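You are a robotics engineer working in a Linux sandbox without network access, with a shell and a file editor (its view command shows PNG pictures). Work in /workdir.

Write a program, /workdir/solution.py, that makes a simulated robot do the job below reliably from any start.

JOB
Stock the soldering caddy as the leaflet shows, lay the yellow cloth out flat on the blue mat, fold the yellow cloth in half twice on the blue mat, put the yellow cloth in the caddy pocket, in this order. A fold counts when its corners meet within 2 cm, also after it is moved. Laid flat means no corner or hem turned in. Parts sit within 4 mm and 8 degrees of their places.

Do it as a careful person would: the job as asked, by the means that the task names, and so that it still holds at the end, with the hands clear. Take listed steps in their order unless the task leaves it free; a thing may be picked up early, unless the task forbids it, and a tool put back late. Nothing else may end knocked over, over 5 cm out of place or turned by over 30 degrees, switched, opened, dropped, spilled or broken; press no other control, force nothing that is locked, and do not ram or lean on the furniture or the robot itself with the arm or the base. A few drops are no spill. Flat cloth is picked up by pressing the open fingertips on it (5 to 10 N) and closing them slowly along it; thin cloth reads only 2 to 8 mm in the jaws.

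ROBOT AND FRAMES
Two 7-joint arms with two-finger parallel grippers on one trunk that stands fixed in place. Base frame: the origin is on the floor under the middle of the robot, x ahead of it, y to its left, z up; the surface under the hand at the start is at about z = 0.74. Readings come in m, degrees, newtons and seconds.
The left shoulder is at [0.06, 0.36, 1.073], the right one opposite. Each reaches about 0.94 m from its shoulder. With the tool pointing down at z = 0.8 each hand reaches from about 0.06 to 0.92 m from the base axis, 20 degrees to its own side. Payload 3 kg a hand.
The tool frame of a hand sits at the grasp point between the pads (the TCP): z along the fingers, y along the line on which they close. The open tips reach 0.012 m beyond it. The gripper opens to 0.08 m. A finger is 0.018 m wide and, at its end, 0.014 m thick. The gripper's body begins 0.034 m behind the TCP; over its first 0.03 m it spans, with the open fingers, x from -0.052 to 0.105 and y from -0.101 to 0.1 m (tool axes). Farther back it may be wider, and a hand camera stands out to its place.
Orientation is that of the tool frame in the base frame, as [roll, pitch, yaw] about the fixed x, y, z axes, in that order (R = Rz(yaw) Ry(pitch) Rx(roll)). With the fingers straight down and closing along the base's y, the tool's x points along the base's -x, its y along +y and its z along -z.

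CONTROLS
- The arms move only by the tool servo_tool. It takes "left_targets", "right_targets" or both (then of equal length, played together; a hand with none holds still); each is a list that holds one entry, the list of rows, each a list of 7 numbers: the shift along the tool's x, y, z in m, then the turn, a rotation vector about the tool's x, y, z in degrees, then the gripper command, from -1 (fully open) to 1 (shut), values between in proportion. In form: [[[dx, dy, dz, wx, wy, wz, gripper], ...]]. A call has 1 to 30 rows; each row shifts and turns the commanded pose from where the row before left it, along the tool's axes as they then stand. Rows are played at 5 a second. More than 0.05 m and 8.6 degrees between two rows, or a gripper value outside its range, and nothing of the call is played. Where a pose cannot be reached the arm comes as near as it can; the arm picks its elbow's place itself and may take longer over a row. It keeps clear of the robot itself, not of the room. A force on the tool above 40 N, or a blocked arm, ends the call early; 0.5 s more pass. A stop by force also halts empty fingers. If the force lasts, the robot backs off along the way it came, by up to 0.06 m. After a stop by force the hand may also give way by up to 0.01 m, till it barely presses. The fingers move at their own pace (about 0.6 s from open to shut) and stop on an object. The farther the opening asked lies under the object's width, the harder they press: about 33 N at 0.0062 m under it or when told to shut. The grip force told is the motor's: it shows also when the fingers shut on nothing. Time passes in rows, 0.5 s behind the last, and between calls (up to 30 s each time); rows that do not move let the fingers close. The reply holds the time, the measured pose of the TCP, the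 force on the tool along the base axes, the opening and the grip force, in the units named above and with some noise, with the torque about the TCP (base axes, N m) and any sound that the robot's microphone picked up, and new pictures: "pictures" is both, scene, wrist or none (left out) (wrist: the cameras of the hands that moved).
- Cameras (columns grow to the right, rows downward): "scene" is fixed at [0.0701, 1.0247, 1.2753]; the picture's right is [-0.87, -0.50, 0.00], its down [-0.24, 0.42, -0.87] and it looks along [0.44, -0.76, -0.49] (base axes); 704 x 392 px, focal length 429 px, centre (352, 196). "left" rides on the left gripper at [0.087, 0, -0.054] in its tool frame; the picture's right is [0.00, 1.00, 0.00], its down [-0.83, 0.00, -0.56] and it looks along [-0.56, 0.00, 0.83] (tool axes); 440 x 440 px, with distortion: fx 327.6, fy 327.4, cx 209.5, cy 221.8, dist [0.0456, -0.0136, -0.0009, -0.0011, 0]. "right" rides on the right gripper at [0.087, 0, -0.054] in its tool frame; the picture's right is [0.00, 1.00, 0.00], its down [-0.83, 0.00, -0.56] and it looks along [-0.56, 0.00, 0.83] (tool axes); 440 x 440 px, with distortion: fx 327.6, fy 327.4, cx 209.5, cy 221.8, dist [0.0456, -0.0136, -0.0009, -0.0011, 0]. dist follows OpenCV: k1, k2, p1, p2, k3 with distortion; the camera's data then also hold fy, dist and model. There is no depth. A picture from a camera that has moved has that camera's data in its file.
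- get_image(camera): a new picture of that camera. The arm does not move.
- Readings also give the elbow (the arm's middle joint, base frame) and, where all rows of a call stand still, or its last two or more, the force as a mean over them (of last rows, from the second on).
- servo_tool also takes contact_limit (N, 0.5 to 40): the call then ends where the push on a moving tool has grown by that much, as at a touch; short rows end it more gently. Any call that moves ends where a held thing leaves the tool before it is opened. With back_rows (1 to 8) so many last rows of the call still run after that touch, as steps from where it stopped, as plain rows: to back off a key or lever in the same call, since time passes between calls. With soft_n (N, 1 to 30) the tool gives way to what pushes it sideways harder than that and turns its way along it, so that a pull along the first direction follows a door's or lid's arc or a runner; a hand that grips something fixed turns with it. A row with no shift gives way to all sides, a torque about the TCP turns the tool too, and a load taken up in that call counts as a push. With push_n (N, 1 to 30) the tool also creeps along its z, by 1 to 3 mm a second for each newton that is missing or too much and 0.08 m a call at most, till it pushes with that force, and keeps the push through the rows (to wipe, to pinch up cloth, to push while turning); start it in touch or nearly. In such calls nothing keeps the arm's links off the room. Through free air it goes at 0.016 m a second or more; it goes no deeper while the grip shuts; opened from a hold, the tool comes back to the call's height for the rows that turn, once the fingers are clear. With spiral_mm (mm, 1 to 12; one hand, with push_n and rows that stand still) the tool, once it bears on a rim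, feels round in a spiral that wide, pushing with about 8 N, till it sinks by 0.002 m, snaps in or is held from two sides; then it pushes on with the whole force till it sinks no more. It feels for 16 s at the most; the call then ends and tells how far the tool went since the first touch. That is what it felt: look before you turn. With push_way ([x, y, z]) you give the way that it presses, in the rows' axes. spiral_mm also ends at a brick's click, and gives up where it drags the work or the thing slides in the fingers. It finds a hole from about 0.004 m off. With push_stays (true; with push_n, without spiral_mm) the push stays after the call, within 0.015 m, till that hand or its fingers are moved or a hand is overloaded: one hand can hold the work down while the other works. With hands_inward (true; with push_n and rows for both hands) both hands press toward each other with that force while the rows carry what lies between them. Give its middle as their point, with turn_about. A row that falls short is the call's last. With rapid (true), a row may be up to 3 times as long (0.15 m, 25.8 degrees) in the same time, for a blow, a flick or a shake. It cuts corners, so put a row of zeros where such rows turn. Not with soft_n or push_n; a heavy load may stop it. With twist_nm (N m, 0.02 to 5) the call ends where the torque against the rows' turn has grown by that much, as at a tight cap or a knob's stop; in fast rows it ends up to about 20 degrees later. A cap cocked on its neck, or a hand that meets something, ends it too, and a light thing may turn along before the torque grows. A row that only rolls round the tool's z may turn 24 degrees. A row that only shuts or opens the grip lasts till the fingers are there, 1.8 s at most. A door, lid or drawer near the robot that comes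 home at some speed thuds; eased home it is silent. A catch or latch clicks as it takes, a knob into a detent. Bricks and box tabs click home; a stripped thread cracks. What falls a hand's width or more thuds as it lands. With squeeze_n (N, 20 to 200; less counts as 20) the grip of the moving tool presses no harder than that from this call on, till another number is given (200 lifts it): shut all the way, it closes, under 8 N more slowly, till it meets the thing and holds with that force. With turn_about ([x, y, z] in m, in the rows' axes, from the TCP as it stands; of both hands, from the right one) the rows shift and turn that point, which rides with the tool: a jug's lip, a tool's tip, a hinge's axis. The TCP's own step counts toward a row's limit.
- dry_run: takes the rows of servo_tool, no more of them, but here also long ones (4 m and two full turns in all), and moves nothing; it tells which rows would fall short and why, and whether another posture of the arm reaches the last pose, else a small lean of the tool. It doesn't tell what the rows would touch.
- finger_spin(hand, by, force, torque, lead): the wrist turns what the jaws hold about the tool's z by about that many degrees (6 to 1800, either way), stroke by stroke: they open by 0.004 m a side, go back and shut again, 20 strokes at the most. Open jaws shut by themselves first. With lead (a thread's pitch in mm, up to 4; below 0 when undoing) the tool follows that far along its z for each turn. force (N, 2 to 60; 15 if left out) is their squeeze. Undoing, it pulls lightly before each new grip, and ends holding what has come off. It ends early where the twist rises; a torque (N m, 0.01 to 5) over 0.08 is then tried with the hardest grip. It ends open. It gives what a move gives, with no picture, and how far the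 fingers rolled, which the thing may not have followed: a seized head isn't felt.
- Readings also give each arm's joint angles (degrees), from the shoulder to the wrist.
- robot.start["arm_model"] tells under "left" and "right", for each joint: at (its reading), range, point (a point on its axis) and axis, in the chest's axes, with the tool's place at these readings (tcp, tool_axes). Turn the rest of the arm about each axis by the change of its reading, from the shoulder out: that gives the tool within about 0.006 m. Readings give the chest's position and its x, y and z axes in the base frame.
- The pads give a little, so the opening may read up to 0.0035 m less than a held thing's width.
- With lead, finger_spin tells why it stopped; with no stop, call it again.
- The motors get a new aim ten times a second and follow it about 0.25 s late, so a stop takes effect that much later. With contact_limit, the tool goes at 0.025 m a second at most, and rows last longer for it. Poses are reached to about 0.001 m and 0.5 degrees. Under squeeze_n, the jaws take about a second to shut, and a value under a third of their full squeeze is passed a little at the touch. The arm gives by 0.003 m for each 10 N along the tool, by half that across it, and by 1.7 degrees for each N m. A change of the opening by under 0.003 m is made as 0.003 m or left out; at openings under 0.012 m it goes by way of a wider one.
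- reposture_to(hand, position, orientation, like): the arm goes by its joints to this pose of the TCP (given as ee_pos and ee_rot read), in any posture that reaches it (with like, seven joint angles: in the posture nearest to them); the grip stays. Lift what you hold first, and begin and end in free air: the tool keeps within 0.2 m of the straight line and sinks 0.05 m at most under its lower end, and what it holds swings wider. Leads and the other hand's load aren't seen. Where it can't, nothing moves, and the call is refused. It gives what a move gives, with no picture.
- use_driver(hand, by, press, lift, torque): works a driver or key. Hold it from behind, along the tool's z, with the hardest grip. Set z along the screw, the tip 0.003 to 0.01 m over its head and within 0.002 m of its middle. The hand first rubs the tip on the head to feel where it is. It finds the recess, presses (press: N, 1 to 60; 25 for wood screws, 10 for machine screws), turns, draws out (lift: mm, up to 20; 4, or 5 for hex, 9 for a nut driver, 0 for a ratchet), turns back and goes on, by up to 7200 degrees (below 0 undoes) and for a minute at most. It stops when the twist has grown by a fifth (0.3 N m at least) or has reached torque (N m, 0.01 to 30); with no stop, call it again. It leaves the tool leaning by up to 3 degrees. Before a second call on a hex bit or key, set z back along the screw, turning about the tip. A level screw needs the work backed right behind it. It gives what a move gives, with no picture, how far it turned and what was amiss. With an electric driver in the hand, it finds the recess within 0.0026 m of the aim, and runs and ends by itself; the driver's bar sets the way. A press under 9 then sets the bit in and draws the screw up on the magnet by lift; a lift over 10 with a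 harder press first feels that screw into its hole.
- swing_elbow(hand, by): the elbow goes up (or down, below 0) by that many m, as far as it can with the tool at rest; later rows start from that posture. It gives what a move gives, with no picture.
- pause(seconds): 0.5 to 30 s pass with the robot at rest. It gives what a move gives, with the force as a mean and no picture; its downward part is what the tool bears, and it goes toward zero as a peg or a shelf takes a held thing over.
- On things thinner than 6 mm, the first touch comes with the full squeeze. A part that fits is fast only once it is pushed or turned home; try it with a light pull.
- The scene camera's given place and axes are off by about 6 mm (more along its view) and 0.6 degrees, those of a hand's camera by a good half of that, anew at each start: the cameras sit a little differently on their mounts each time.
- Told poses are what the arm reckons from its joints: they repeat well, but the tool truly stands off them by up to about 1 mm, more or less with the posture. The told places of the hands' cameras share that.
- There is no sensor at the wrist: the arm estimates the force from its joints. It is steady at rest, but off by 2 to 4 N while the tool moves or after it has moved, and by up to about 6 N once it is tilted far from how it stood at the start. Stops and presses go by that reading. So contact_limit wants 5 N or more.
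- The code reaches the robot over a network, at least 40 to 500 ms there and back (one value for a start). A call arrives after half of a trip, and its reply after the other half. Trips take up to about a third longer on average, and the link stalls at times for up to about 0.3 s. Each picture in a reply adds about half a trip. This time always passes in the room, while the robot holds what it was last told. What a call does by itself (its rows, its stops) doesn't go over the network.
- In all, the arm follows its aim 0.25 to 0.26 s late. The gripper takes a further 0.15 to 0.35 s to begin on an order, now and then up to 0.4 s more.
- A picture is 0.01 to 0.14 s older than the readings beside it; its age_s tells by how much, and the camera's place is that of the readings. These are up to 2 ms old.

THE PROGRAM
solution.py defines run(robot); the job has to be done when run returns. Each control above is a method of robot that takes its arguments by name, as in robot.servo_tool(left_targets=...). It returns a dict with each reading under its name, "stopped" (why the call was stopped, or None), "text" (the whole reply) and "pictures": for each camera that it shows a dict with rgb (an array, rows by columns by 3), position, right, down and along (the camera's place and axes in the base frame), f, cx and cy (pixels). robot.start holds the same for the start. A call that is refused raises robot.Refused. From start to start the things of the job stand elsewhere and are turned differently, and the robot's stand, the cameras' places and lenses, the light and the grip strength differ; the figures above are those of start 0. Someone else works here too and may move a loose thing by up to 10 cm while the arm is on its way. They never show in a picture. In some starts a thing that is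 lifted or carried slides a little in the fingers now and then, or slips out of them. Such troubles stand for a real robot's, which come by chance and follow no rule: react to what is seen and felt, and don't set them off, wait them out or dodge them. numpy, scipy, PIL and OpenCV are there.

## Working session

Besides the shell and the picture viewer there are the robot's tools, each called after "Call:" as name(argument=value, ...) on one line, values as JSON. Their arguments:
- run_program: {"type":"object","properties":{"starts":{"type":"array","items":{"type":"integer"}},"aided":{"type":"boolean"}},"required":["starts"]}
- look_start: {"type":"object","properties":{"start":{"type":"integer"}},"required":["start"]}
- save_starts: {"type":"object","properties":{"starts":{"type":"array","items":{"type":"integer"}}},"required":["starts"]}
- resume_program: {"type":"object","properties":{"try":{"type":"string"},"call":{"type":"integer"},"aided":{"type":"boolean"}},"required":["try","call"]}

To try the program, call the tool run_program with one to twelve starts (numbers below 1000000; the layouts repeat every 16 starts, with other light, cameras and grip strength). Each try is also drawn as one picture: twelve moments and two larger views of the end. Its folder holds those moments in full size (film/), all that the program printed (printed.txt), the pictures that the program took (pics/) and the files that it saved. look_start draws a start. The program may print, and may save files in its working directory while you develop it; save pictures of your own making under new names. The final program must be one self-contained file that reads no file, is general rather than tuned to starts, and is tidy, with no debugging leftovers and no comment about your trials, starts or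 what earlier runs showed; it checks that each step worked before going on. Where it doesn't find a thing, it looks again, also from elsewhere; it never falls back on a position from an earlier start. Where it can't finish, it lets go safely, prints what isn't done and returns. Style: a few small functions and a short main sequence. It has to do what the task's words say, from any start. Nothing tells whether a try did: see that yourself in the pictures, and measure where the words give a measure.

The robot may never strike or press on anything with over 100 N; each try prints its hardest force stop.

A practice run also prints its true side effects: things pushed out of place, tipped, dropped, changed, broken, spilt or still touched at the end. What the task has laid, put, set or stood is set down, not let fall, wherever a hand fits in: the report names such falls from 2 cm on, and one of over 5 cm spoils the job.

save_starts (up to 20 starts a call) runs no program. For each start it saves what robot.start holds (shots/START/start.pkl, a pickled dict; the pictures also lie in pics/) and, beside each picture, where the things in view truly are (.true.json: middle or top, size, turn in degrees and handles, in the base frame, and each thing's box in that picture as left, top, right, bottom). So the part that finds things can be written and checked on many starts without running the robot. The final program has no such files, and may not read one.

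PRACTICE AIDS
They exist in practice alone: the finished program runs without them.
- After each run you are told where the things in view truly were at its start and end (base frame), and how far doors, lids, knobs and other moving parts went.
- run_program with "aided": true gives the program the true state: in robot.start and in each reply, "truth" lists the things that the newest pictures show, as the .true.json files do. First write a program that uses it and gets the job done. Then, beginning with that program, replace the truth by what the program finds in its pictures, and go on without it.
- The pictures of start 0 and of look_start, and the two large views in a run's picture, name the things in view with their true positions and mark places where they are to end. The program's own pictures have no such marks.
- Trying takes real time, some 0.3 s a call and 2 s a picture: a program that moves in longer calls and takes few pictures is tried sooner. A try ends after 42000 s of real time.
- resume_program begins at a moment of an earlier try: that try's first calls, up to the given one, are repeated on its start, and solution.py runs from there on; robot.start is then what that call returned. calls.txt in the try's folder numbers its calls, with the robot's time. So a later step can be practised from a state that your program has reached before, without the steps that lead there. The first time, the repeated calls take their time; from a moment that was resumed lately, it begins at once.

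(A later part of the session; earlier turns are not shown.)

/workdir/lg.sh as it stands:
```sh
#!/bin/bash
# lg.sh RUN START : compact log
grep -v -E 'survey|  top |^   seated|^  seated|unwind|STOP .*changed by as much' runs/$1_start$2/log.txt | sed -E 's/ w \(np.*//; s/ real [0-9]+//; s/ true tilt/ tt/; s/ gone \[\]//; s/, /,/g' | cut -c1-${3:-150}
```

```bash
cd /workdir && sed -n '/^def plan_shift/,$p' src/d_stock.py; ./lg.sh 051 780 | sed -n '/swab box t 179.2/,/cleaner bottle t 184/p;/swab box t 368/,/swab box t 443/p;/swab box t 755/,/gripped/p' | cut -c1-180
```

```text
def plan_shift(rig, bench, part, seat):
    """The best grip (in the part's axes), the width held, the opening and the part's goal; None if there is no way."""
    choices, terrain = picks(bench, part, bench.solids([part])), Terrain(bench, bench.solids([part]))
    for goals in goals_for(bench, terrain, part, seat):
        plans = []
        for worth, pose, width, opening in choices:
            grip = compose(inverse(part.pose), pose)
            for goal in goals * (len(plans) < 200):
                end = compose(goal, grip)
                comfort = ease(terrain, end, width + TIGHT) - angle_between(pose[1], end[1]) / 900
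                plans += [(worth + comfort, pose, end, (grip, width, opening, goal))] * bool(comfort > 0)
        plans.sort(key=lambda plan: -plan[0])
        for worth, pose, end, plan in [plans[i] for i in (0, 1, 3, 7, 15, 30, 60, 120) if i < len(plans)]:
            ways = {"left": path_between(rig.pose("left"), pose) + path_between(pose, end)}
            high = [row[:2] for row in rig.tracks(ways, 0.24)["left"][3:] if row[0][2] > MAT + CRUISE - 0.001]
            if all(terrain.room_for_hand(row, 0.08) > 0.004 and bench.under_shelf(row) for row in high) and rig.can_reach(ways):
                log("  plan", part.name, "%.2f" % worth, len(choices), len(plans), "pick", split("left", *pose).round(3), "%.4f" % terrain.room_for_hand(pose, plan[2]), "put", split("left", *end).round(3), "%.4f" % terrain.room_for_hand(end, plan[1] + TIGHT), "w", np.array(plan[1:3]))  #DEV
                return plan


# ---------------------------------------------------------------- stocking: moving a part

def come_above(rig, pose, opening):
    ways = path_between(rig.pose("left"), pose)[:2]
    arrived = rig.go({"left": [ways[0], (*ways[1], opening)]})
    rig.unwind("left")
    return arrived


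def feel_down(rig, pose, last, opening):
    """Goes down to a pose, the last stretch by touch; tells how far above it the hand ended."""
    stopped = rig.move({"left": [(*raised(pose, last), opening)]}, 0.12)
    for attempt in range(3):
        if not (stopped or rig.is_at("left", *pose, 0.0035)):
            stopped = rig.move({"left": [(*pose, opening)]}, 0.05, contact_limit=7)
    return rig.pose("left")[0][2] - pose[0][2]


def release(rig, opening):
    """Opens the fingers a little and goes straight up."""
    pose = rig.pose("left")
    rig.play({"left": [(*pose, opening)] * 3})
    rig.move({"left": [raised(pose, 0.008), raised(pose, 0.03), (above(pose[0], CRUISE), None)]}, 0.15)


def holds(rig, width):
    return -0.005 < rig.width("left") - width < 0.002


def take(rig, part, grip, width, opening):
    """Grips the part; tells whether the hand holds it."""
    pose, top = compose(part.pose, grip), np.vstack(part.at())[:, 2].max()
    rig.go({"left": [(above(pose[0], CRUISE - 0.02), pose[1], opening)]})
    if feel_down(rig, pose, top + 0.025 - pose[0][2], opening) < 0.003:
        rig.play({"left": [(*pose, 0)]}, squeeze_n=20)
        say(rig, "  gripped %.4f" % width, ["left"])  #DEV
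        if holds(rig, width):
            part.views = []
            return True
    release(rig, opening)


def in_hand(rig, bench, part, grip):
    """Looks at the held part, which may have slid; gives the picture and the grip as it now is."""
    view, hand = bench.note(rig.view("left")), rig.pose("left")
    part.pose = before = compose(hand, inverse(grip))
    freedom = np.array([0.002, 0.001, 0.006, 0.005, 0.06, 0.01])
    pose, support = refine([view], [likeness(view, part, bench.parts)], part, before, freedom, (16, 10, 5, 3, 2), hand[1])
    slid = placed(-UP * part.size[2] / 2, pose) - placed(-UP * part.size[2] / 2, before)
    log("  in hand %.2f" % support, "foot", (slid * 1000).round(1), "turn", (np.degrees(Rotation.from_matrix(pose[1] @ before[1].T).as_rotvec()) @ hand[1]).round(1), "w", rig.width("left"))  #DEV
    if support > 0.25 and (norm(slid) > 0.0045 or angle_between(pose[1], before[1]) > 3.5):
        part.pose = pose
    tell(part, "held")  #DEV
    return view, compose(inverse(part.pose), hand)


def hover(rig, bench, part, grip, goal):
    """Brings the held part just over its goal and looks at it there; gives the picture and the grip."""
    end = compose(goal, grip)
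    if come_above(rig, end, 0):
        rig.go({"left": [raised(end, 0.05)]}, 0.15)
    return in_hand(rig, bench, part, grip)


def press_home(rig, part):
    """Presses on a part that may stick in its hole; tells whether it is down then."""
    pose = part.pose[0] + UP * (part.size[2] / 2 + 0.012), tool(split("left", *rig.pose("left"))[5])
    rig.go({"left": [(above(pose[0], CRUISE), pose[1], 0)]})
    if feel_down(rig, raised(pose, -0.002), 0.028, 0) > 0.004:
        rig.play({"left": [(*rig.pose("left"), 0)] * 6}, push_n=15)
    short = rig.pose("left")[0][2] - pose[0][2]
    say(rig, "  pressed %.4f" % short, ["left"])  #DEV
    rig.lift(["left"], CRUISE)
    return short < 0.003


def insert(rig, bench, part, grip, width, goal):
    """Puts the held part into its hole, and failing that back on the mat; tells whether it is seated."""
    for attempt in range(3):
        view, grip = hover(rig, bench, part, grip, goal)
        if not holds(rig, width):
            return False
        seen = fit_caddy([view], bench.parts, bench.caddy, rig.mount["left"], np.r_[0.001, 0.001, np.zeros(10)], (4, 2, 2))[0]
        log("  hole", ((seen[0] - bench.caddy[0]) * 1000).round(1))  #DEV
        end = compose((goal[0] + seen[0] - bench.caddy[0] - 0.002 * UP, goal[1]), grip)
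        short = feel_down(rig, end, CADDY_TOP - HOLE_FLOOR + 0.008, 0)
        say(rig, "  down %.4f" % short, ["left"])  #DEV
        if 0.005 < short < 0.035:
            rig.play({"left": [(*rig.pose("left"), 0)] * 5}, push_n=8, spiral_mm=4, push_way=(-end[1][2]).tolist())
            short = rig.pose("left")[0][2] - end[0][2]
            say(rig, "  spiral %.4f" % short, ["left"])  #DEV
        if short < 0.015 and holds(rig, width):
            release(rig, width + TIGHT)
            part.pose = goal
            part.seated = short < 0.005 or press_home(rig, part)
            return part.seated
    spot = free_spots(bench, Terrain(bench, bench.solids([part])))[0]
    set_down(rig, bench, part, grip, width, (above(spot, part.size[2] / 2), goal[1]))
    return False


def set_down(rig, bench, part, grip, width, goal):
    """Sets the held part down on the mat; tells whether that went as planned."""
    end = compose(goal, hover(rig, bench, part, grip, goal)[1])
    if not holds(rig, width):
        return False
    short = feel_down(rig, raised(end, -0.003), 0.028, 0)
    say(rig, "  down %.4f" % short, ["left"])  #DEV
    release(rig, width + SLACK)
    part.pose = goal
    return short < 0.009


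def viewpoint(bench, part):
    """A pose from which the left camera has a close look at a part."""
    poses = [in_reach("left", above(part.pose[0][:2] - toward(-30) * back, CRUISE), tool(-30)) for back in (0.03, 0.07, 0.11, 0.2)]
    return next(filter(bench.under_shelf, poses), poses[-1])


def shift(rig, bench, part, seat):
    """Takes a part one step on toward its hole, or out of the way; tells whether all went as planned, None if there is no way."""
    if part.tilt() > 6 and part.views:
        come_above(rig, viewpoint(bench, part), 0.08)
        if not look_again(rig, bench, part):
            return False
    plan = plan_shift(rig, bench, part, seat)
    if not plan:
        return None
    (grip, width, opening, goal), before = plan, part.pose
    if not (come_above(rig, compose(before, grip), 0.08) and look_again(rig, bench, part)):
        return False
    if norm(part.pose[0] - before[0]) > 0.004 or angle_between(part.pose[1], before[1]) > 8:
        return True
    put = insert if norm(goal[0] - bench.seat(part, 0)[0]) < 0.001 else set_down
    return bool(take(rig, part, grip, width, opening) and put(rig, bench, part, grip, width, goal))


def advance(rig, bench, aside):
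    """Takes the next part of the leaflet a step on, after moving aside what is in its way or would be boxed in."""
    loose = [part for part in bench.parts if not part.seated]
    if not (loose and loose[0].pose):
        return False
    others = [part for part in loose[1:] if part.pose and part not in aside]
    early = [part for part in others if part.tilt() > 45 and boxed_in(bench, part)]
    for part in early + loose[:1] + sorted(others, key=lambda other: norm(other.pose[0] - loose[0].pose[0])):
        say(rig, "== %s" % part.name, [])  #DEV
        done = shift(rig, bench, part, part is loose[0])
        if done is not None:
            aside += [part] * (not part.views)
            return done


def stock(rig, bench):
    """Seats the parts in the leaflet's order, looking them all over whenever something is amiss and at the end."""
    sides, aside = itertools.cycle(SIDES), []
    for step in range(32):
        if not advance(rig, bench, aside):
            survey(rig, bench, [bench.note(view) for view in look_around(rig, bench.caddy, next(sides))])
            if all(part.seated for part in bench.parts):
                return
    raise Unfinished("not in the caddy: " + ", ".join(part.name for part in bench.parts if not part.seated))
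== swab box t 179.2
   swab box again 0.81 moved [-0.2 -0.2  0. ] at [0.533,0.326,0.762] tilt 90 err [-0.3,-0.0,0.0] tt 90
== cleaner bottle t 184.9
== swab box t 368.4
   swab box again 0.83 moved [-0.  -0.1  0. ] at [0.533,0.326,0.762] tilt 90 err [-0.4,-0.2,0.0] tt 90
  FURTHER ['cleaner bottle']
== swab box t 402.3
   swab box again 0.80 moved [-0.1 -0.4  0. ] at [0.533,0.326,0.762] tilt 90 err [-0.4,-0.2,0.0] tt 90
  FURTHER ['cleaner bottle']
== swab box t 443.2
== swab box t 755.1
   swab box again 0.82 moved [-0.1 -0.4  0. ] at [0.532,0.326,0.762] tilt 90 err [-0.5,-0.2,0.0] tt 90
  FURTHER ['cleaner bottle']
== swab box t 798.6
   swab box again 0.81 moved [-0.2 -0.5  0. ] at [0.533,0.326,0.762] tilt 90 err [-0.3,-0.4,0.0] tt 90
  dry left hand would fall short: row 12,13,14 (row 12: joint 5,6 at its end (1 is at the shoulder); short by 0.053 m and 26.0 degrees; another postur
  dry left hand would fall short: row 12,13,14 (row 12: joint 5,6 at its end (1 is at the shoulder); short by 0.014 m and 7.0 degrees; another posture
  plan swab box 2.68 74 110 pick [0.496,0.333,0.769,-8.933,-44.104,-191.45] 0.0030 put [0.484,0.487,0.815,-45.0,0.0,-90.0] 0.0074 w [0.042,0.054]
   swab box again 0.88 moved [-0.   0.7  0. ] at [0.533,0.326,0.762] tilt 90 err [-0.4,0.4,0.0] tt 90
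  gripped 0.0420 t 828.0 | l [0.4961,0.3336,0.7695] F [-0.4,-2.6,1.4] w 0.0409
```

```bash
cd /workdir && sed -n '1,/^def plan_shift/p' src/d_stock.py | grep -v "^$" | head -150
```

```text
# ---------------------------------------------------------------- stocking: looking
MOUNT = np.array([0.004, 0.004, 0.004, 0.007, 0.007, 0.007])
RIGHT_REST = np.array([0.42, -0.66, 1.1]), tool(0)
def look_around(rig, caddy, yaws, beside=0.16):
    """Pictures of the board and the mat round it from several sides."""
    rig.lift(["left"], CRUISE)
    middle, views = placed(np.array([0, beside, 0]), caddy)[:2], []
    for yaw in sorted(yaws, reverse=bool(split("left", *rig.pose("left"))[5] > -50)):
        rig.go({"left": [(*camera_at(above(middle - toward(yaw) * 0.15, 0.4), yaw, 13), 0.08)]})
        rig.unwind("left")
        views.append(rig.view("left"))
    return views
def set_right_camera(rig, parts, caddy):
    """Sets the right camera's mount right by the caddy's holes."""
    rig.travel("left", above(caddy[0][:2] + [0, 0.3], 0.28), tool(-60))
    views = []
    for offset, height, yaw in (((-0.02, -0.2), 0.36, 80), ((0, -0.12), 0.18, 100), ((-0.12, -0.1), 0.28, 30)):
        rig.travel("right", *in_reach("right", above(caddy[0][:2] + offset, height), tool(yaw)))
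        views.append(rig.view("right"))
    rig.mount["right"] = fit_caddy(views, parts, caddy, np.zeros(6), np.r_[0.0005, 0.0005, 0.0002, 0, 0, 0.002, MOUNT], (14, 8, 4, 2, 2))[1]
    log("right mount", rig.mount["right"], np.concatenate(fit_caddy.last[1]).std())  #DEV
    rig.travel("right", *RIGHT_REST)
def meet_bench(rig):
    """Finds the caddy, uses its holes to set the cameras' mounts right, and finds the parts."""
    parts = leaflet_parts()
    rig.lift(HANDS, 0.3)
    rig.travel("right", *RIGHT_REST)
    for place in ((0.4, 0.25, 1.17), (0.4, 0.05, 1.17), (0.4, 0.5, 1.17), (0.48, 0.25, 1.12), (0.3, 0.25, 1.2)):
        rig.go({"left": [(*camera_at(np.array(place), 0, 18), 0.08)]})
        views = [rig.view("left")]
        caddy = find_caddy(views[0], parts)
        if caddy:
            break
    else:
        raise Unfinished("the caddy was not found")
    for yaw in SIDES[0]:
        rig.go({"left": [(above(caddy[0], 0.17), tool(yaw))]})
        views.append(rig.view("left"))
    views += look_around(rig, caddy, SIDES[0])
    caddy, rig.mount["left"] = fit_caddy(views[1:], parts, caddy, np.zeros(6), np.r_[0.01, 0.01, 0.0002, 0, 0, 0.05, MOUNT], (14, 8, 4, 2, 2))
    log("caddy", caddy[0], heading(caddy[1][:, 0]), rig.mount["left"])  #DEV
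    views[0].aim(rig.mount["left"])
    bench = Bench(caddy, parts, views[-3:])
    survey(rig, bench, [bench.note(view) for view in views][-3:])
    set_right_camera(rig, parts, caddy)
    return bench
def shows(view, part, others):
    """The share of the part's upper body that has its colour in a picture; nan if it can't be seen there."""
    spots = np.array([(x, y, part.shoulder - z) for x in (-0.004, 0.004) for y in (-0.004, 0.004) for z in (0.002, 0.008)])
    return np.mean(sample(likeness(view, part, others), view.pixels(placed(spots, part.pose)), np.nan))
def search(bench, views, parts):
    """Finds these parts in the pictures, unless they showed better in earlier ones."""
    for part in parts:
        earlier = part.pose, part.support, part.views
        part.pose, part.support, part.views = max((*locate(views, part, bench.parts, bench.caddy), views), earlier, key=lambda fit: fit[1])
    for part in (part for part in parts if part.pose and part.views is views):
        likes = [likeness(view, part, bench.parts) for view in views]
        find_top(views if part.is_box else [], likes, part)
        part.pose = settle(views, likes, part, part.pose)[0]
        part.seated = norm(part.pose[0] - bench.seat(part, 0)[0]) < 0.005 and part.tilt() < 8
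        tell(part, "survey %.2f" % part.support)  #DEV
def survey(rig, bench, views):
    """Checks the seated parts and finds the others, looking further left for any that don't show well."""
    for part in bench.parts:
        part.seated = part.seated and sum(shows(view, part, bench.parts) < 0.4 for view in views) < 2
        if not part.seated:
            part.pose, part.support, part.sure = None, 0, 0
    search(bench, views, [part for part in bench.parts if not part.seated])
    doubtful = [part for part in bench.parts if not part.seated and part.support < WELL_SEEN]
    if doubtful:
        log("  FURTHER", [part.name for part in doubtful])  #DEV
        search(bench, [bench.note(view) for view in look_around(rig, bench.caddy, (70, 0, -70), 0.38)], doubtful)
def look_again(rig, bench, part):
    """Takes a close look at a part; tells whether it and its neighbours are still about where they were."""
    views, before = [bench.note(rig.view("left")), *part.views], part.pose
    likes = [likeness(view, part, bench.parts) for view in views]
    part.pose, support = refine(views[:1], likes, part, before, ON_THE_LEVEL, (10, 5, 3, 2))
    if part.views and norm(part.pose[0] - before[0]) < 0.004:
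        part.pose = settle(views, likes, part, part.pose)[0]
    gone = [other for other in bench.parts if other.pose and not other.seated and norm(other.pose[0] - other.missed_at) > 0.005
            and shows(views[0], other, bench.parts) < 0.2]
    for other in gone:
        other.missed_at = other.pose[0]
    tell(part, "again %.2f moved %s gone %s" % (support, np.round((part.pose[0] - before[0]) * 1000, 1), [o.name for o in gone]))  #DEV
    find_top(views[:1], likes, part)
    return not gone and (support > 0.2 or np.isnan(shows(views[0], part, bench.parts)))
# ---------------------------------------------------------------- stocking: planning
SIDES = (70, -50, -170), (40, -30, -120), (10, -80, -160)
SLACK, TIGHT = 0.012, 0.005
CRUISE = 0.195
def ease(terrain, pose, opening):
    """How comfortably the left hand comes down to a pose; below 0 it can't."""
    (p, R), high = pose, (above(pose[0], CRUISE), pose[1])
    reach = min(reach_left("left", *pose), reach_left("left", *high)) if R[2, 2] < -0.47 else -1
    folded = norm((p - 0.21 * R[:, 2] - SHOULDER["left"])[:2]) < 0.4
    room = terrain.room_for_hand(pose, opening) if reach > -0.052 * folded else 0
    if room < 0.0005 or not terrain.bench.under_shelf(high):
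        return -9
    wrist = min(150 - abs(split("left", p, R)[5] - easy_yaw("left", p - 0.21 * R[:, 2])), 2 * (wrist_bend("left", *high) - 20))
    return -9 if wrist < 0 else 1 + 150 * min(room, 0.007) + 8 * min(reach, 0.03) + min(wrist, 50) / 200 - np.arccos(min(-R[2, 2], 1)) / 1.6
def grips_on(part, pose):
    """The tool poses that hold a part, each with the width held and a worth; a short one that lies may be held by its ends."""
    p, R = pose
    if not part.is_box and R[2, 2] < 0.999:
        R = R @ turn(UP, heading(R[2]))
    depths = {min(depth, part.shoulder) for depth in (0.001, 0.009, 0.018, 0.03)}
    pitches = {side * pitch for side in (1, -1) for pitch in (0, 15, 30, 35, 40, 45, 60, 75, 90, 105, 120)}
    for spin, pitch, depth in itertools.product(range(0, 360, 90 if part.is_box else 15), pitches, depths):
        q, S = compose((p, R), (UP * (part.shoulder - depth), tool(spin, pitch)))
        width = part.size[0 if spin % 180 else 1]
        if S[2, 2] < -0.47 and abs(S[2, 1]) < 0.3:
            lowest = p[2] - part.depth(R) + 0.004 + tip_depth(S, width + SLACK)
            for rise in (0, 0.0045)[:1 + (q[2] < lowest)]:
                yield (np.r_[q[:2], max(q[2], lowest + rise)], S), width, 0.3 * (depth > 0.005) - 5 * depth - abs(S[2, 1]) - 100 * rise
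    for side, pitch in itertools.product((90, -90), (0, 20, -20)):
        if abs(R[2, 2]) < 0.3 and part.size[2] < 0.066:
            S = tool(heading(R[:, 2]) + side, pitch)
            yield (p + UP * max(0.004 + tip_depth(S, part.size[2] + SLACK) - part.depth(R), 0), S), part.size[2], -1
def picks(bench, part, others):
    """The grips that the hand can get to between other solids, the best first: worth, tool pose, width held and opening."""
    found, terrain = [], Terrain(bench, others + [0.88 * solid + 0.12 * part.pose[0] for solid in part.at()])
    for pose, width, worth in grips_on(part, part.pose):
        for slack, loss in ((SLACK, 0), (TIGHT, 0.6)):
            comfort = ease(terrain, pose, width + slack)
            if comfort > 0:
                found.append((worth + comfort - loss, pose, width, width + slack))
                break
    return sorted(found, key=lambda pick: -pick[0])
def boxed_in(bench, part):
    """Whether a part would be much harder to get at once those before it are seated."""
    earlier = bench.parts[:bench.parts.index(part)]
    seated = [solid for other in earlier for solid in other.at(bench.seat(other, 90))]
    now, then = (max([0] + [pick[0] for pick in picks(bench, part, others)])
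                 for others in (bench.solids([part]), bench.solids(earlier + [part]) + seated))
    return then < min(1.6, now - 0.3)
def free_spots(bench, terrain, to_stay=False):
    """Two places on the mat beside the board with room round them; what is to stay there keeps off the handiest one."""
    spots = placed(np.mgrid[-0.1:0.13:0.02, 0.275:0.43:0.02, -0.018:-0.017].reshape(3, -1).T, bench.caddy)
    radii = norm(spots[:, :2] - SHOULDER["left"][:2])
    worths = np.minimum(terrain.room(spots), 0.07 if to_stay else 0.11) - 0.2 * abs(radii - (0.62 if to_stay else 0.44))
    best = spots[np.argmax(worths)]
    return [best, spots[np.argmax(worths - (norm(spots - best) < 0.07))]]
def can_be_raised(terrain, part, pose, uprights):
    """Whether a part that lies in this pose could be stood up in one go."""
    grips = ((hand, compose(inverse(pose), hand), width) for hand, width, _ in grips_on(part, pose))
    return any(grip[1][2, 2] < -0.47 and ease(terrain, hand, width + SLACK) > 1
               and any(ease(terrain, compose(goal, grip), width + TIGHT) > 1 for goal in uprights) for hand, grip, width in grips)
def goals_for(bench, terrain, part, seat):
    """Where to take a part next, as lists of poses, the best list first: into its hole, upright on the mat, or lying there."""
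    if seat and part.tilt() < 6:
```

```bash
cd /workdir && cat src/d_bench.py | grep -v "^$"; for p in "781 236" "786 187" "790 290" "784 455"; do set -- $p; echo == $1; sed -n "$(($2-4)),$(($2+1))p" runs/051_start$1/log.txt | cut -c1-260; done
```

```text
# ---------------------------------------------------------------- the bench
CELL = 0.002
LEVELS = MAT + 0.0001 + np.r_[np.arange(0, 0.11, 0.002), np.arange(0.11, 0.28, 0.01)]
FIXTURES = [box((-0.135, -0.285, -0.032), (0.135, 0.215, -0.022)), box((-0.106, -0.271, -0.03), (0.106, 0.065, -0.018)),
            box((-0.122, -0.285, -0.03), (0.122, -0.27, -0.012)), box((-0.122, 0.06, -0.03), (0.122, 0.082, -0.012)),
            box((-0.106, -0.064, -0.02), (0.106, 0.065, 0)), box((-0.106, -0.271, -0.02), (0.106, -0.264, 0)),
            box((-0.106, -0.271, -0.02), (-0.1, 0, 0)), box((0.1, -0.271, -0.02), (0.106, 0, 0)),
            box((0.025, -0.82, -0.032), (0.3, -0.775, 0.015)), box((-0.2, -0.82, -0.032), (0.3, -0.797, 0.015))]
SHELF = np.array([0.25, 0.11, 0.285])
class Bench:
    """Where the caddy and the parts are, and where the mat has been seen to be free."""
    def __init__(self, caddy, parts, views):
        self.caddy, self.parts = caddy, parts
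        board = placed(np.mgrid[-0.12:0.12:0.005, 0.085:0.205:0.005, -0.022:-0.021].reshape(3, -1).T, caddy)
        self.grey = np.nanmedian(np.vstack([sample(view.rgb, view.pixels(board), np.nan) for view in views]), 0)
        self.grid = np.mgrid[-0.36:0.46:CELL, -0.8:0.66:CELL, 0:1][..., 0].transpose(1, 2, 0) + above(caddy[0], 0)
        self.free = self.grid[..., 0] < caddy[0][0] + np.where(self.grid[..., 1] < caddy[0][1] - 0.66, 0.28, 0.15)
        self.corner, self.pocket = placed(np.array([[-0.185, -0.285, 0], [0, -0.164, 0]]), caddy)[:, :2]
    def note(self, view):
        self.free |= sample((blue(view) | yellow(view)) & ~view.covered_by(view.fingers, 3), view.pixels(self.grid)) > 0.5
        return classify(view, self.parts, self.grey)
    def cells(self, points):
        return (points[..., :2] - self.grid[0, 0, :2]) / CELL
    def footprint(self, corners):
        mask = np.zeros(self.free.shape, np.uint8)
        return cv2.fillConvexPoly(mask, cv2.convexHull(np.int32(self.cells(corners)[:, ::-1] * 16)), 1, shift=4) > 0
    def solids(self, but=()):
        return [solid for part in self.parts if part.pose and part not in but for solid in part.at()]
    def heights(self, solids, sides):
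        """The height of everything on the bench; what is not known is taken to rise like the leaflet, its sides so many times steeper."""
        for solid in solids:
            self.free |= cv2.dilate(np.uint8(self.footprint(solid)), np.ones((7, 7))) > 0
        patches = ndimage.label(self.free)[0]
        heights = MAT + np.clip(2.7 * CELL * (ndimage.distance_transform_edt(patches != patches[0, 0], (1, sides)) - 1), 0, 0.265)
        for solid in [placed(corners, self.caddy) for corners in FIXTURES] + solids:
            faces, under = ConvexHull(solid).equations, self.footprint(solid)
            faces = faces[faces[:, 2] > 0.05]
            heights[under] = np.maximum(heights[under], ((self.grid[under][:, :2] @ faces[:, :2].T + faces[:, 3]) / -faces[:, 2]).min(1))
        return heights
    def under_shelf(self, pose):
        """Whether the hand keeps clear of the wall shelf behind the board."""
        return not (placed(placed(PALM_SKIN, pose), inverse(self.caddy)) > SHELF).all(1).any()
    def seat(self, part, yaw):
        return compose(self.caddy, (np.r_[part.hole, HOLE_FLOOR - CADDY_TOP + part.size[2] / 2], turn(UP, yaw)))
def skin(solids, step):
    """Points all over the faces of convex solids."""
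    weights = np.array([(a, b, 40 - a - b) for a in range(41) for b in range(41 - a)]) / 40
    points = np.vstack([weights @ corners[face] for corners in solids for face in ConvexHull(corners).simplices])
    return points[np.unique(np.round(points / step), axis=0, return_index=True)[1]]
PALM_SKIN = skin(PALM, 0.008)
FINGER_SKIN = skin([box((-0.009, 0, -0.008), (0.009, 0.014, 0.012)), box((-0.0105, 0.005, -0.034), (0.0105, 0.027, -0.008))], 0.003)
class Terrain:
    """The room that the bench leaves to a hand that comes straight down."""
    def __init__(self, bench, solids, sides=1):
        self.bench, self.heights = bench, bench.heights(solids, sides)
        gaps = [cv2.distanceTransform(np.uint8(self.heights < z), cv2.DIST_L2, 5) * CELL for z in LEVELS]
        self.gaps = np.array([0 * gaps[0]] + gaps, np.float32)
    def cell(self, points):
        return tuple(np.clip(np.int32(self.bench.cells(points) + 0.5), 0, np.array(self.heights.shape) - 1).T)
    def room(self, points):
        """The level distance from each point to anything that is as high."""
        return self.gaps[(np.searchsorted(LEVELS, points[:, 2]), *self.cell(points))] - CELL / 2
    def room_for_hand(self, pose, opening):
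        finger = FINGER_SKIN + [0, opening / 2, 0]
        return min(self.room(placed(np.r_[finger, finger * [1, -1, 1]], raised(pose, -0.001))).min(),
                   self.room(placed(PALM_SKIN, raised(pose, -0.003))).min() - 0.005)
    def keep_off(self, p, R):
        """The place, drawn back as far as it takes to keep the gripper's body off the things on the bench."""
        places, palm = p + np.arange(0, 0.3, 0.005)[:, None] * [-1, 0, 0.3], PALM_SKIN @ R.T - 0.003 * UP
        q = next((q for q in places if self.room(q + palm).min() > 0.003), p)  #DEV
        if norm(q - p) > 0.001 and p[2] < MAT + 0.06: log("  KEPT OFF", p, q - p)  #DEV
        return next((q for q in places if self.room(q + palm).min() > 0.003), p)
== 781
  PINCH FAILED
state [[0.468, -0.046, 0.785], [0.649, -0.236, 0.751], [0.436, -0.423, 0.751], [0.483, -0.18, 0.755]] open 0.62 top 0.785 
  flat? 0.633 [0.2584, 0.2799] [0.084, 0.002, 0.004, 0.002] 0.09
  plan 0.9862 right [[0.5194, -0.0765], [0.6495, -0.229]] 0.081
  STOP 914.9 stopped in row 7 (left hand): the force on the tool passed its limit at 79 N (the readings
  PINCH FAILED
== 786
  laid flipped False rest 0 left
state [[0.47, -0.297, 0.742], [0.724, -0.149, 0.741], [0.558, 0.085, 0.766], [0.582, -0.054, 0.752]] open 0.69 top 0.771 
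  flat? 0.68 [0.2515, 0.2933] [0.07, 0.002, 0.007, 0.009] 0.0815
  plan 2.1225 left [[0.5703, 0.0939], [0.7206, -0.1418]] 0.1529
  STOP 638.6 stopped in row 6 (left hand): the force on the tool passed its limit at 81 N (the readings
  PINCH FAILED
== 790
  unwind right [-37.8, -18.5, 36.7, 121.9, 10.3, 83.4, -5.4] [3.5, -14.5, 0.0, 122.3, 0.7, 81.9, 3.6]
state [[0.457, -0.454, 0.741], [0.655, -0.293, 0.759], [0.47, -0.123, 0.792], [0.446, -0.238, 0.742]] open 0.74 top 0.792 
  flat? 0.752 [0.2656, 0.2945] [0.054, 0.016, 0.015, 0.015] 0.0732
  plan 1.5667 left [[0.499, -0.1029], [0.6589, -0.2782]] 0.1039
  STOP 1159.7 stopped in row 7 (left hand): the force on the tool passed its limit at 70 N (the readings
  PINCH FAILED
== 784
  wipe left [0.3596, -0.1835] 0.0807 0.0145
close [[0.479, -0.444, 0.749], [0.74, -0.316, 0.743], [0.611, -0.086, 0.745], [0.37, -0.204, 0.721]] open 0.96 top 0.76 
  flat? 0.952 [0.2871, 0.2945] [0.02, 0.004, 0.002, 0.005] 0.0225
HEIGHTS 28 [0, 16, 2, 6] true [-19, 5, 3, 9] t 2069.7
  STOP 2080.4 stopped in row 5 (left hand): the force on the tool passed its limit at 69 N (the readings
close [[0.479, -0.444, 0.749], [0.74, -0.316, 0.743], [0.611, -0.086, 0.745], [0.37, -0.204, 0.721]] open 0.96 top 0.76 
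```

```bash
cd /workdir && ls && wc -l src/*.py
```

```text
__pycache__
b.sh
build.sh
ds.pkl
ed.py
exp
fake.py
flat.pkl
keep001.pkl
keep002.pkl
keep003.pkl
keep004.pkl
keep005.pkl
keep006.pkl
keep007.pkl
keep008.pkl
keep009.pkl
keep010.pkl
keep011.pkl
keep012.pkl
keep013.pkl
keep014.pkl
keep015.pkl
keep016.pkl
keep017.pkl
keep018.pkl
keep019.pkl
keep020.pkl
keep021.pkl
keep022.pkl
keep023.pkl
keep024.pkl
keep025.pkl
keep026.pkl
keep027.pkl
keep028.pkl
keep029.pkl
keep030.pkl
keep031.pkl
keep032.pkl
keep033.pkl
keep034.pkl
keep035.pkl
keep036.pkl
lc.sh
ld.py
lg.sh
log.txt
lr.sh
m.py
mp.py
off.py
pics
pk.py
runs
seq.py
shots
solution.py
src
start0
t_asl.py
t_at.py
t_box.py
t_caddy0.py
t_cal.py
t_cl.py
t_cls.py
t_cnt.py
t_col.py
t_conv.py
t_corner.py
t_dbg.py
t_dry.py
t_dry2.py
t_ds.py
t_dsf.py
t_dsv.py
t_ear.py
t_f2.py
t_f3.py
t_f4.py
t_far.py
t_find.py
t_flat.py
t_flat2.py
t_flat3.py
t_flaw.py
t_fold.py
t_force.py
t_g5.py
t_gap.py
t_gate.py
t_gt.py
t_hem.py
t_hov.py
t_hs.py
t_hs2.py
t_lip.py
t_loop.py
t_low.py
t_once.py
t_once2.py
t_ops.py
t_pairs.py
t_peek.py
t_pic.py
t_pin.py
t_pl4.py
t_pl5.py
t_pl6.py
t_pl7.py
t_place.py
t_plan.py
t_plan2.py
t_plan3.py
t_pocket.py
t_pocket2.py
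t_prof.py
t_rel.py
t_res.py
t_res2.py
t_seq.py
t_shear.py
t_shear2.py
t_side.py
t_sl.py
t_smoke.py
t_smoke2.py
t_smoke3.py
t_sp.py
t_states.py
t_ter.py
t_top.py
t_track.py
t_track2.py
t_trail.py
t_train.py
t_train2.py
t_unc.py
t_why.py
t_wipe.py
t_x.py
t_zoom.py
top.py
tp.py
v
   309 src/a_core.py
   309 src/a_core_048.py
   116 src/b_view.py
    52 src/b_view_old.py
    31 src/c_bench.py
    31 src/c_bench_old.py
   100 src/c_parts.py
    96 src/core0.py
    94 src/d_bench.py
   148 src/d_find.py
   148 src/d_find_047.py
   378 src/d_stock.py
   358 src/d_stock_047.py
   365 src/d_stock_048.py
   285 src/e_cloth.py
   152 src/e_shape.py
    77 src/e_shape_028.py
    93 src/e_shape_033.py
   120 src/e_shape_038.py
   127 src/e_shape_047.py
   152 src/e_shape_049.py
   708 src/f_cloth.py
   256 src/f_cloth_021.py
   317 src/f_cloth_024.py
   356 src/f_cloth_028.py
   368 src/f_cloth_033.py
   474 src/f_cloth_038.py
   528 src/f_cloth_039.py
   560 src/f_cloth_040.py
   592 src/f_cloth_043.py
   571 src/f_cloth_044.py
   588 src/f_cloth_047.py
   629 src/f_cloth_048.py
   661 src/f_cloth_049.py
   696 src/f_cloth_050.py
    21 src/g_main.py
    34 src/view0.py
 10900 total
```

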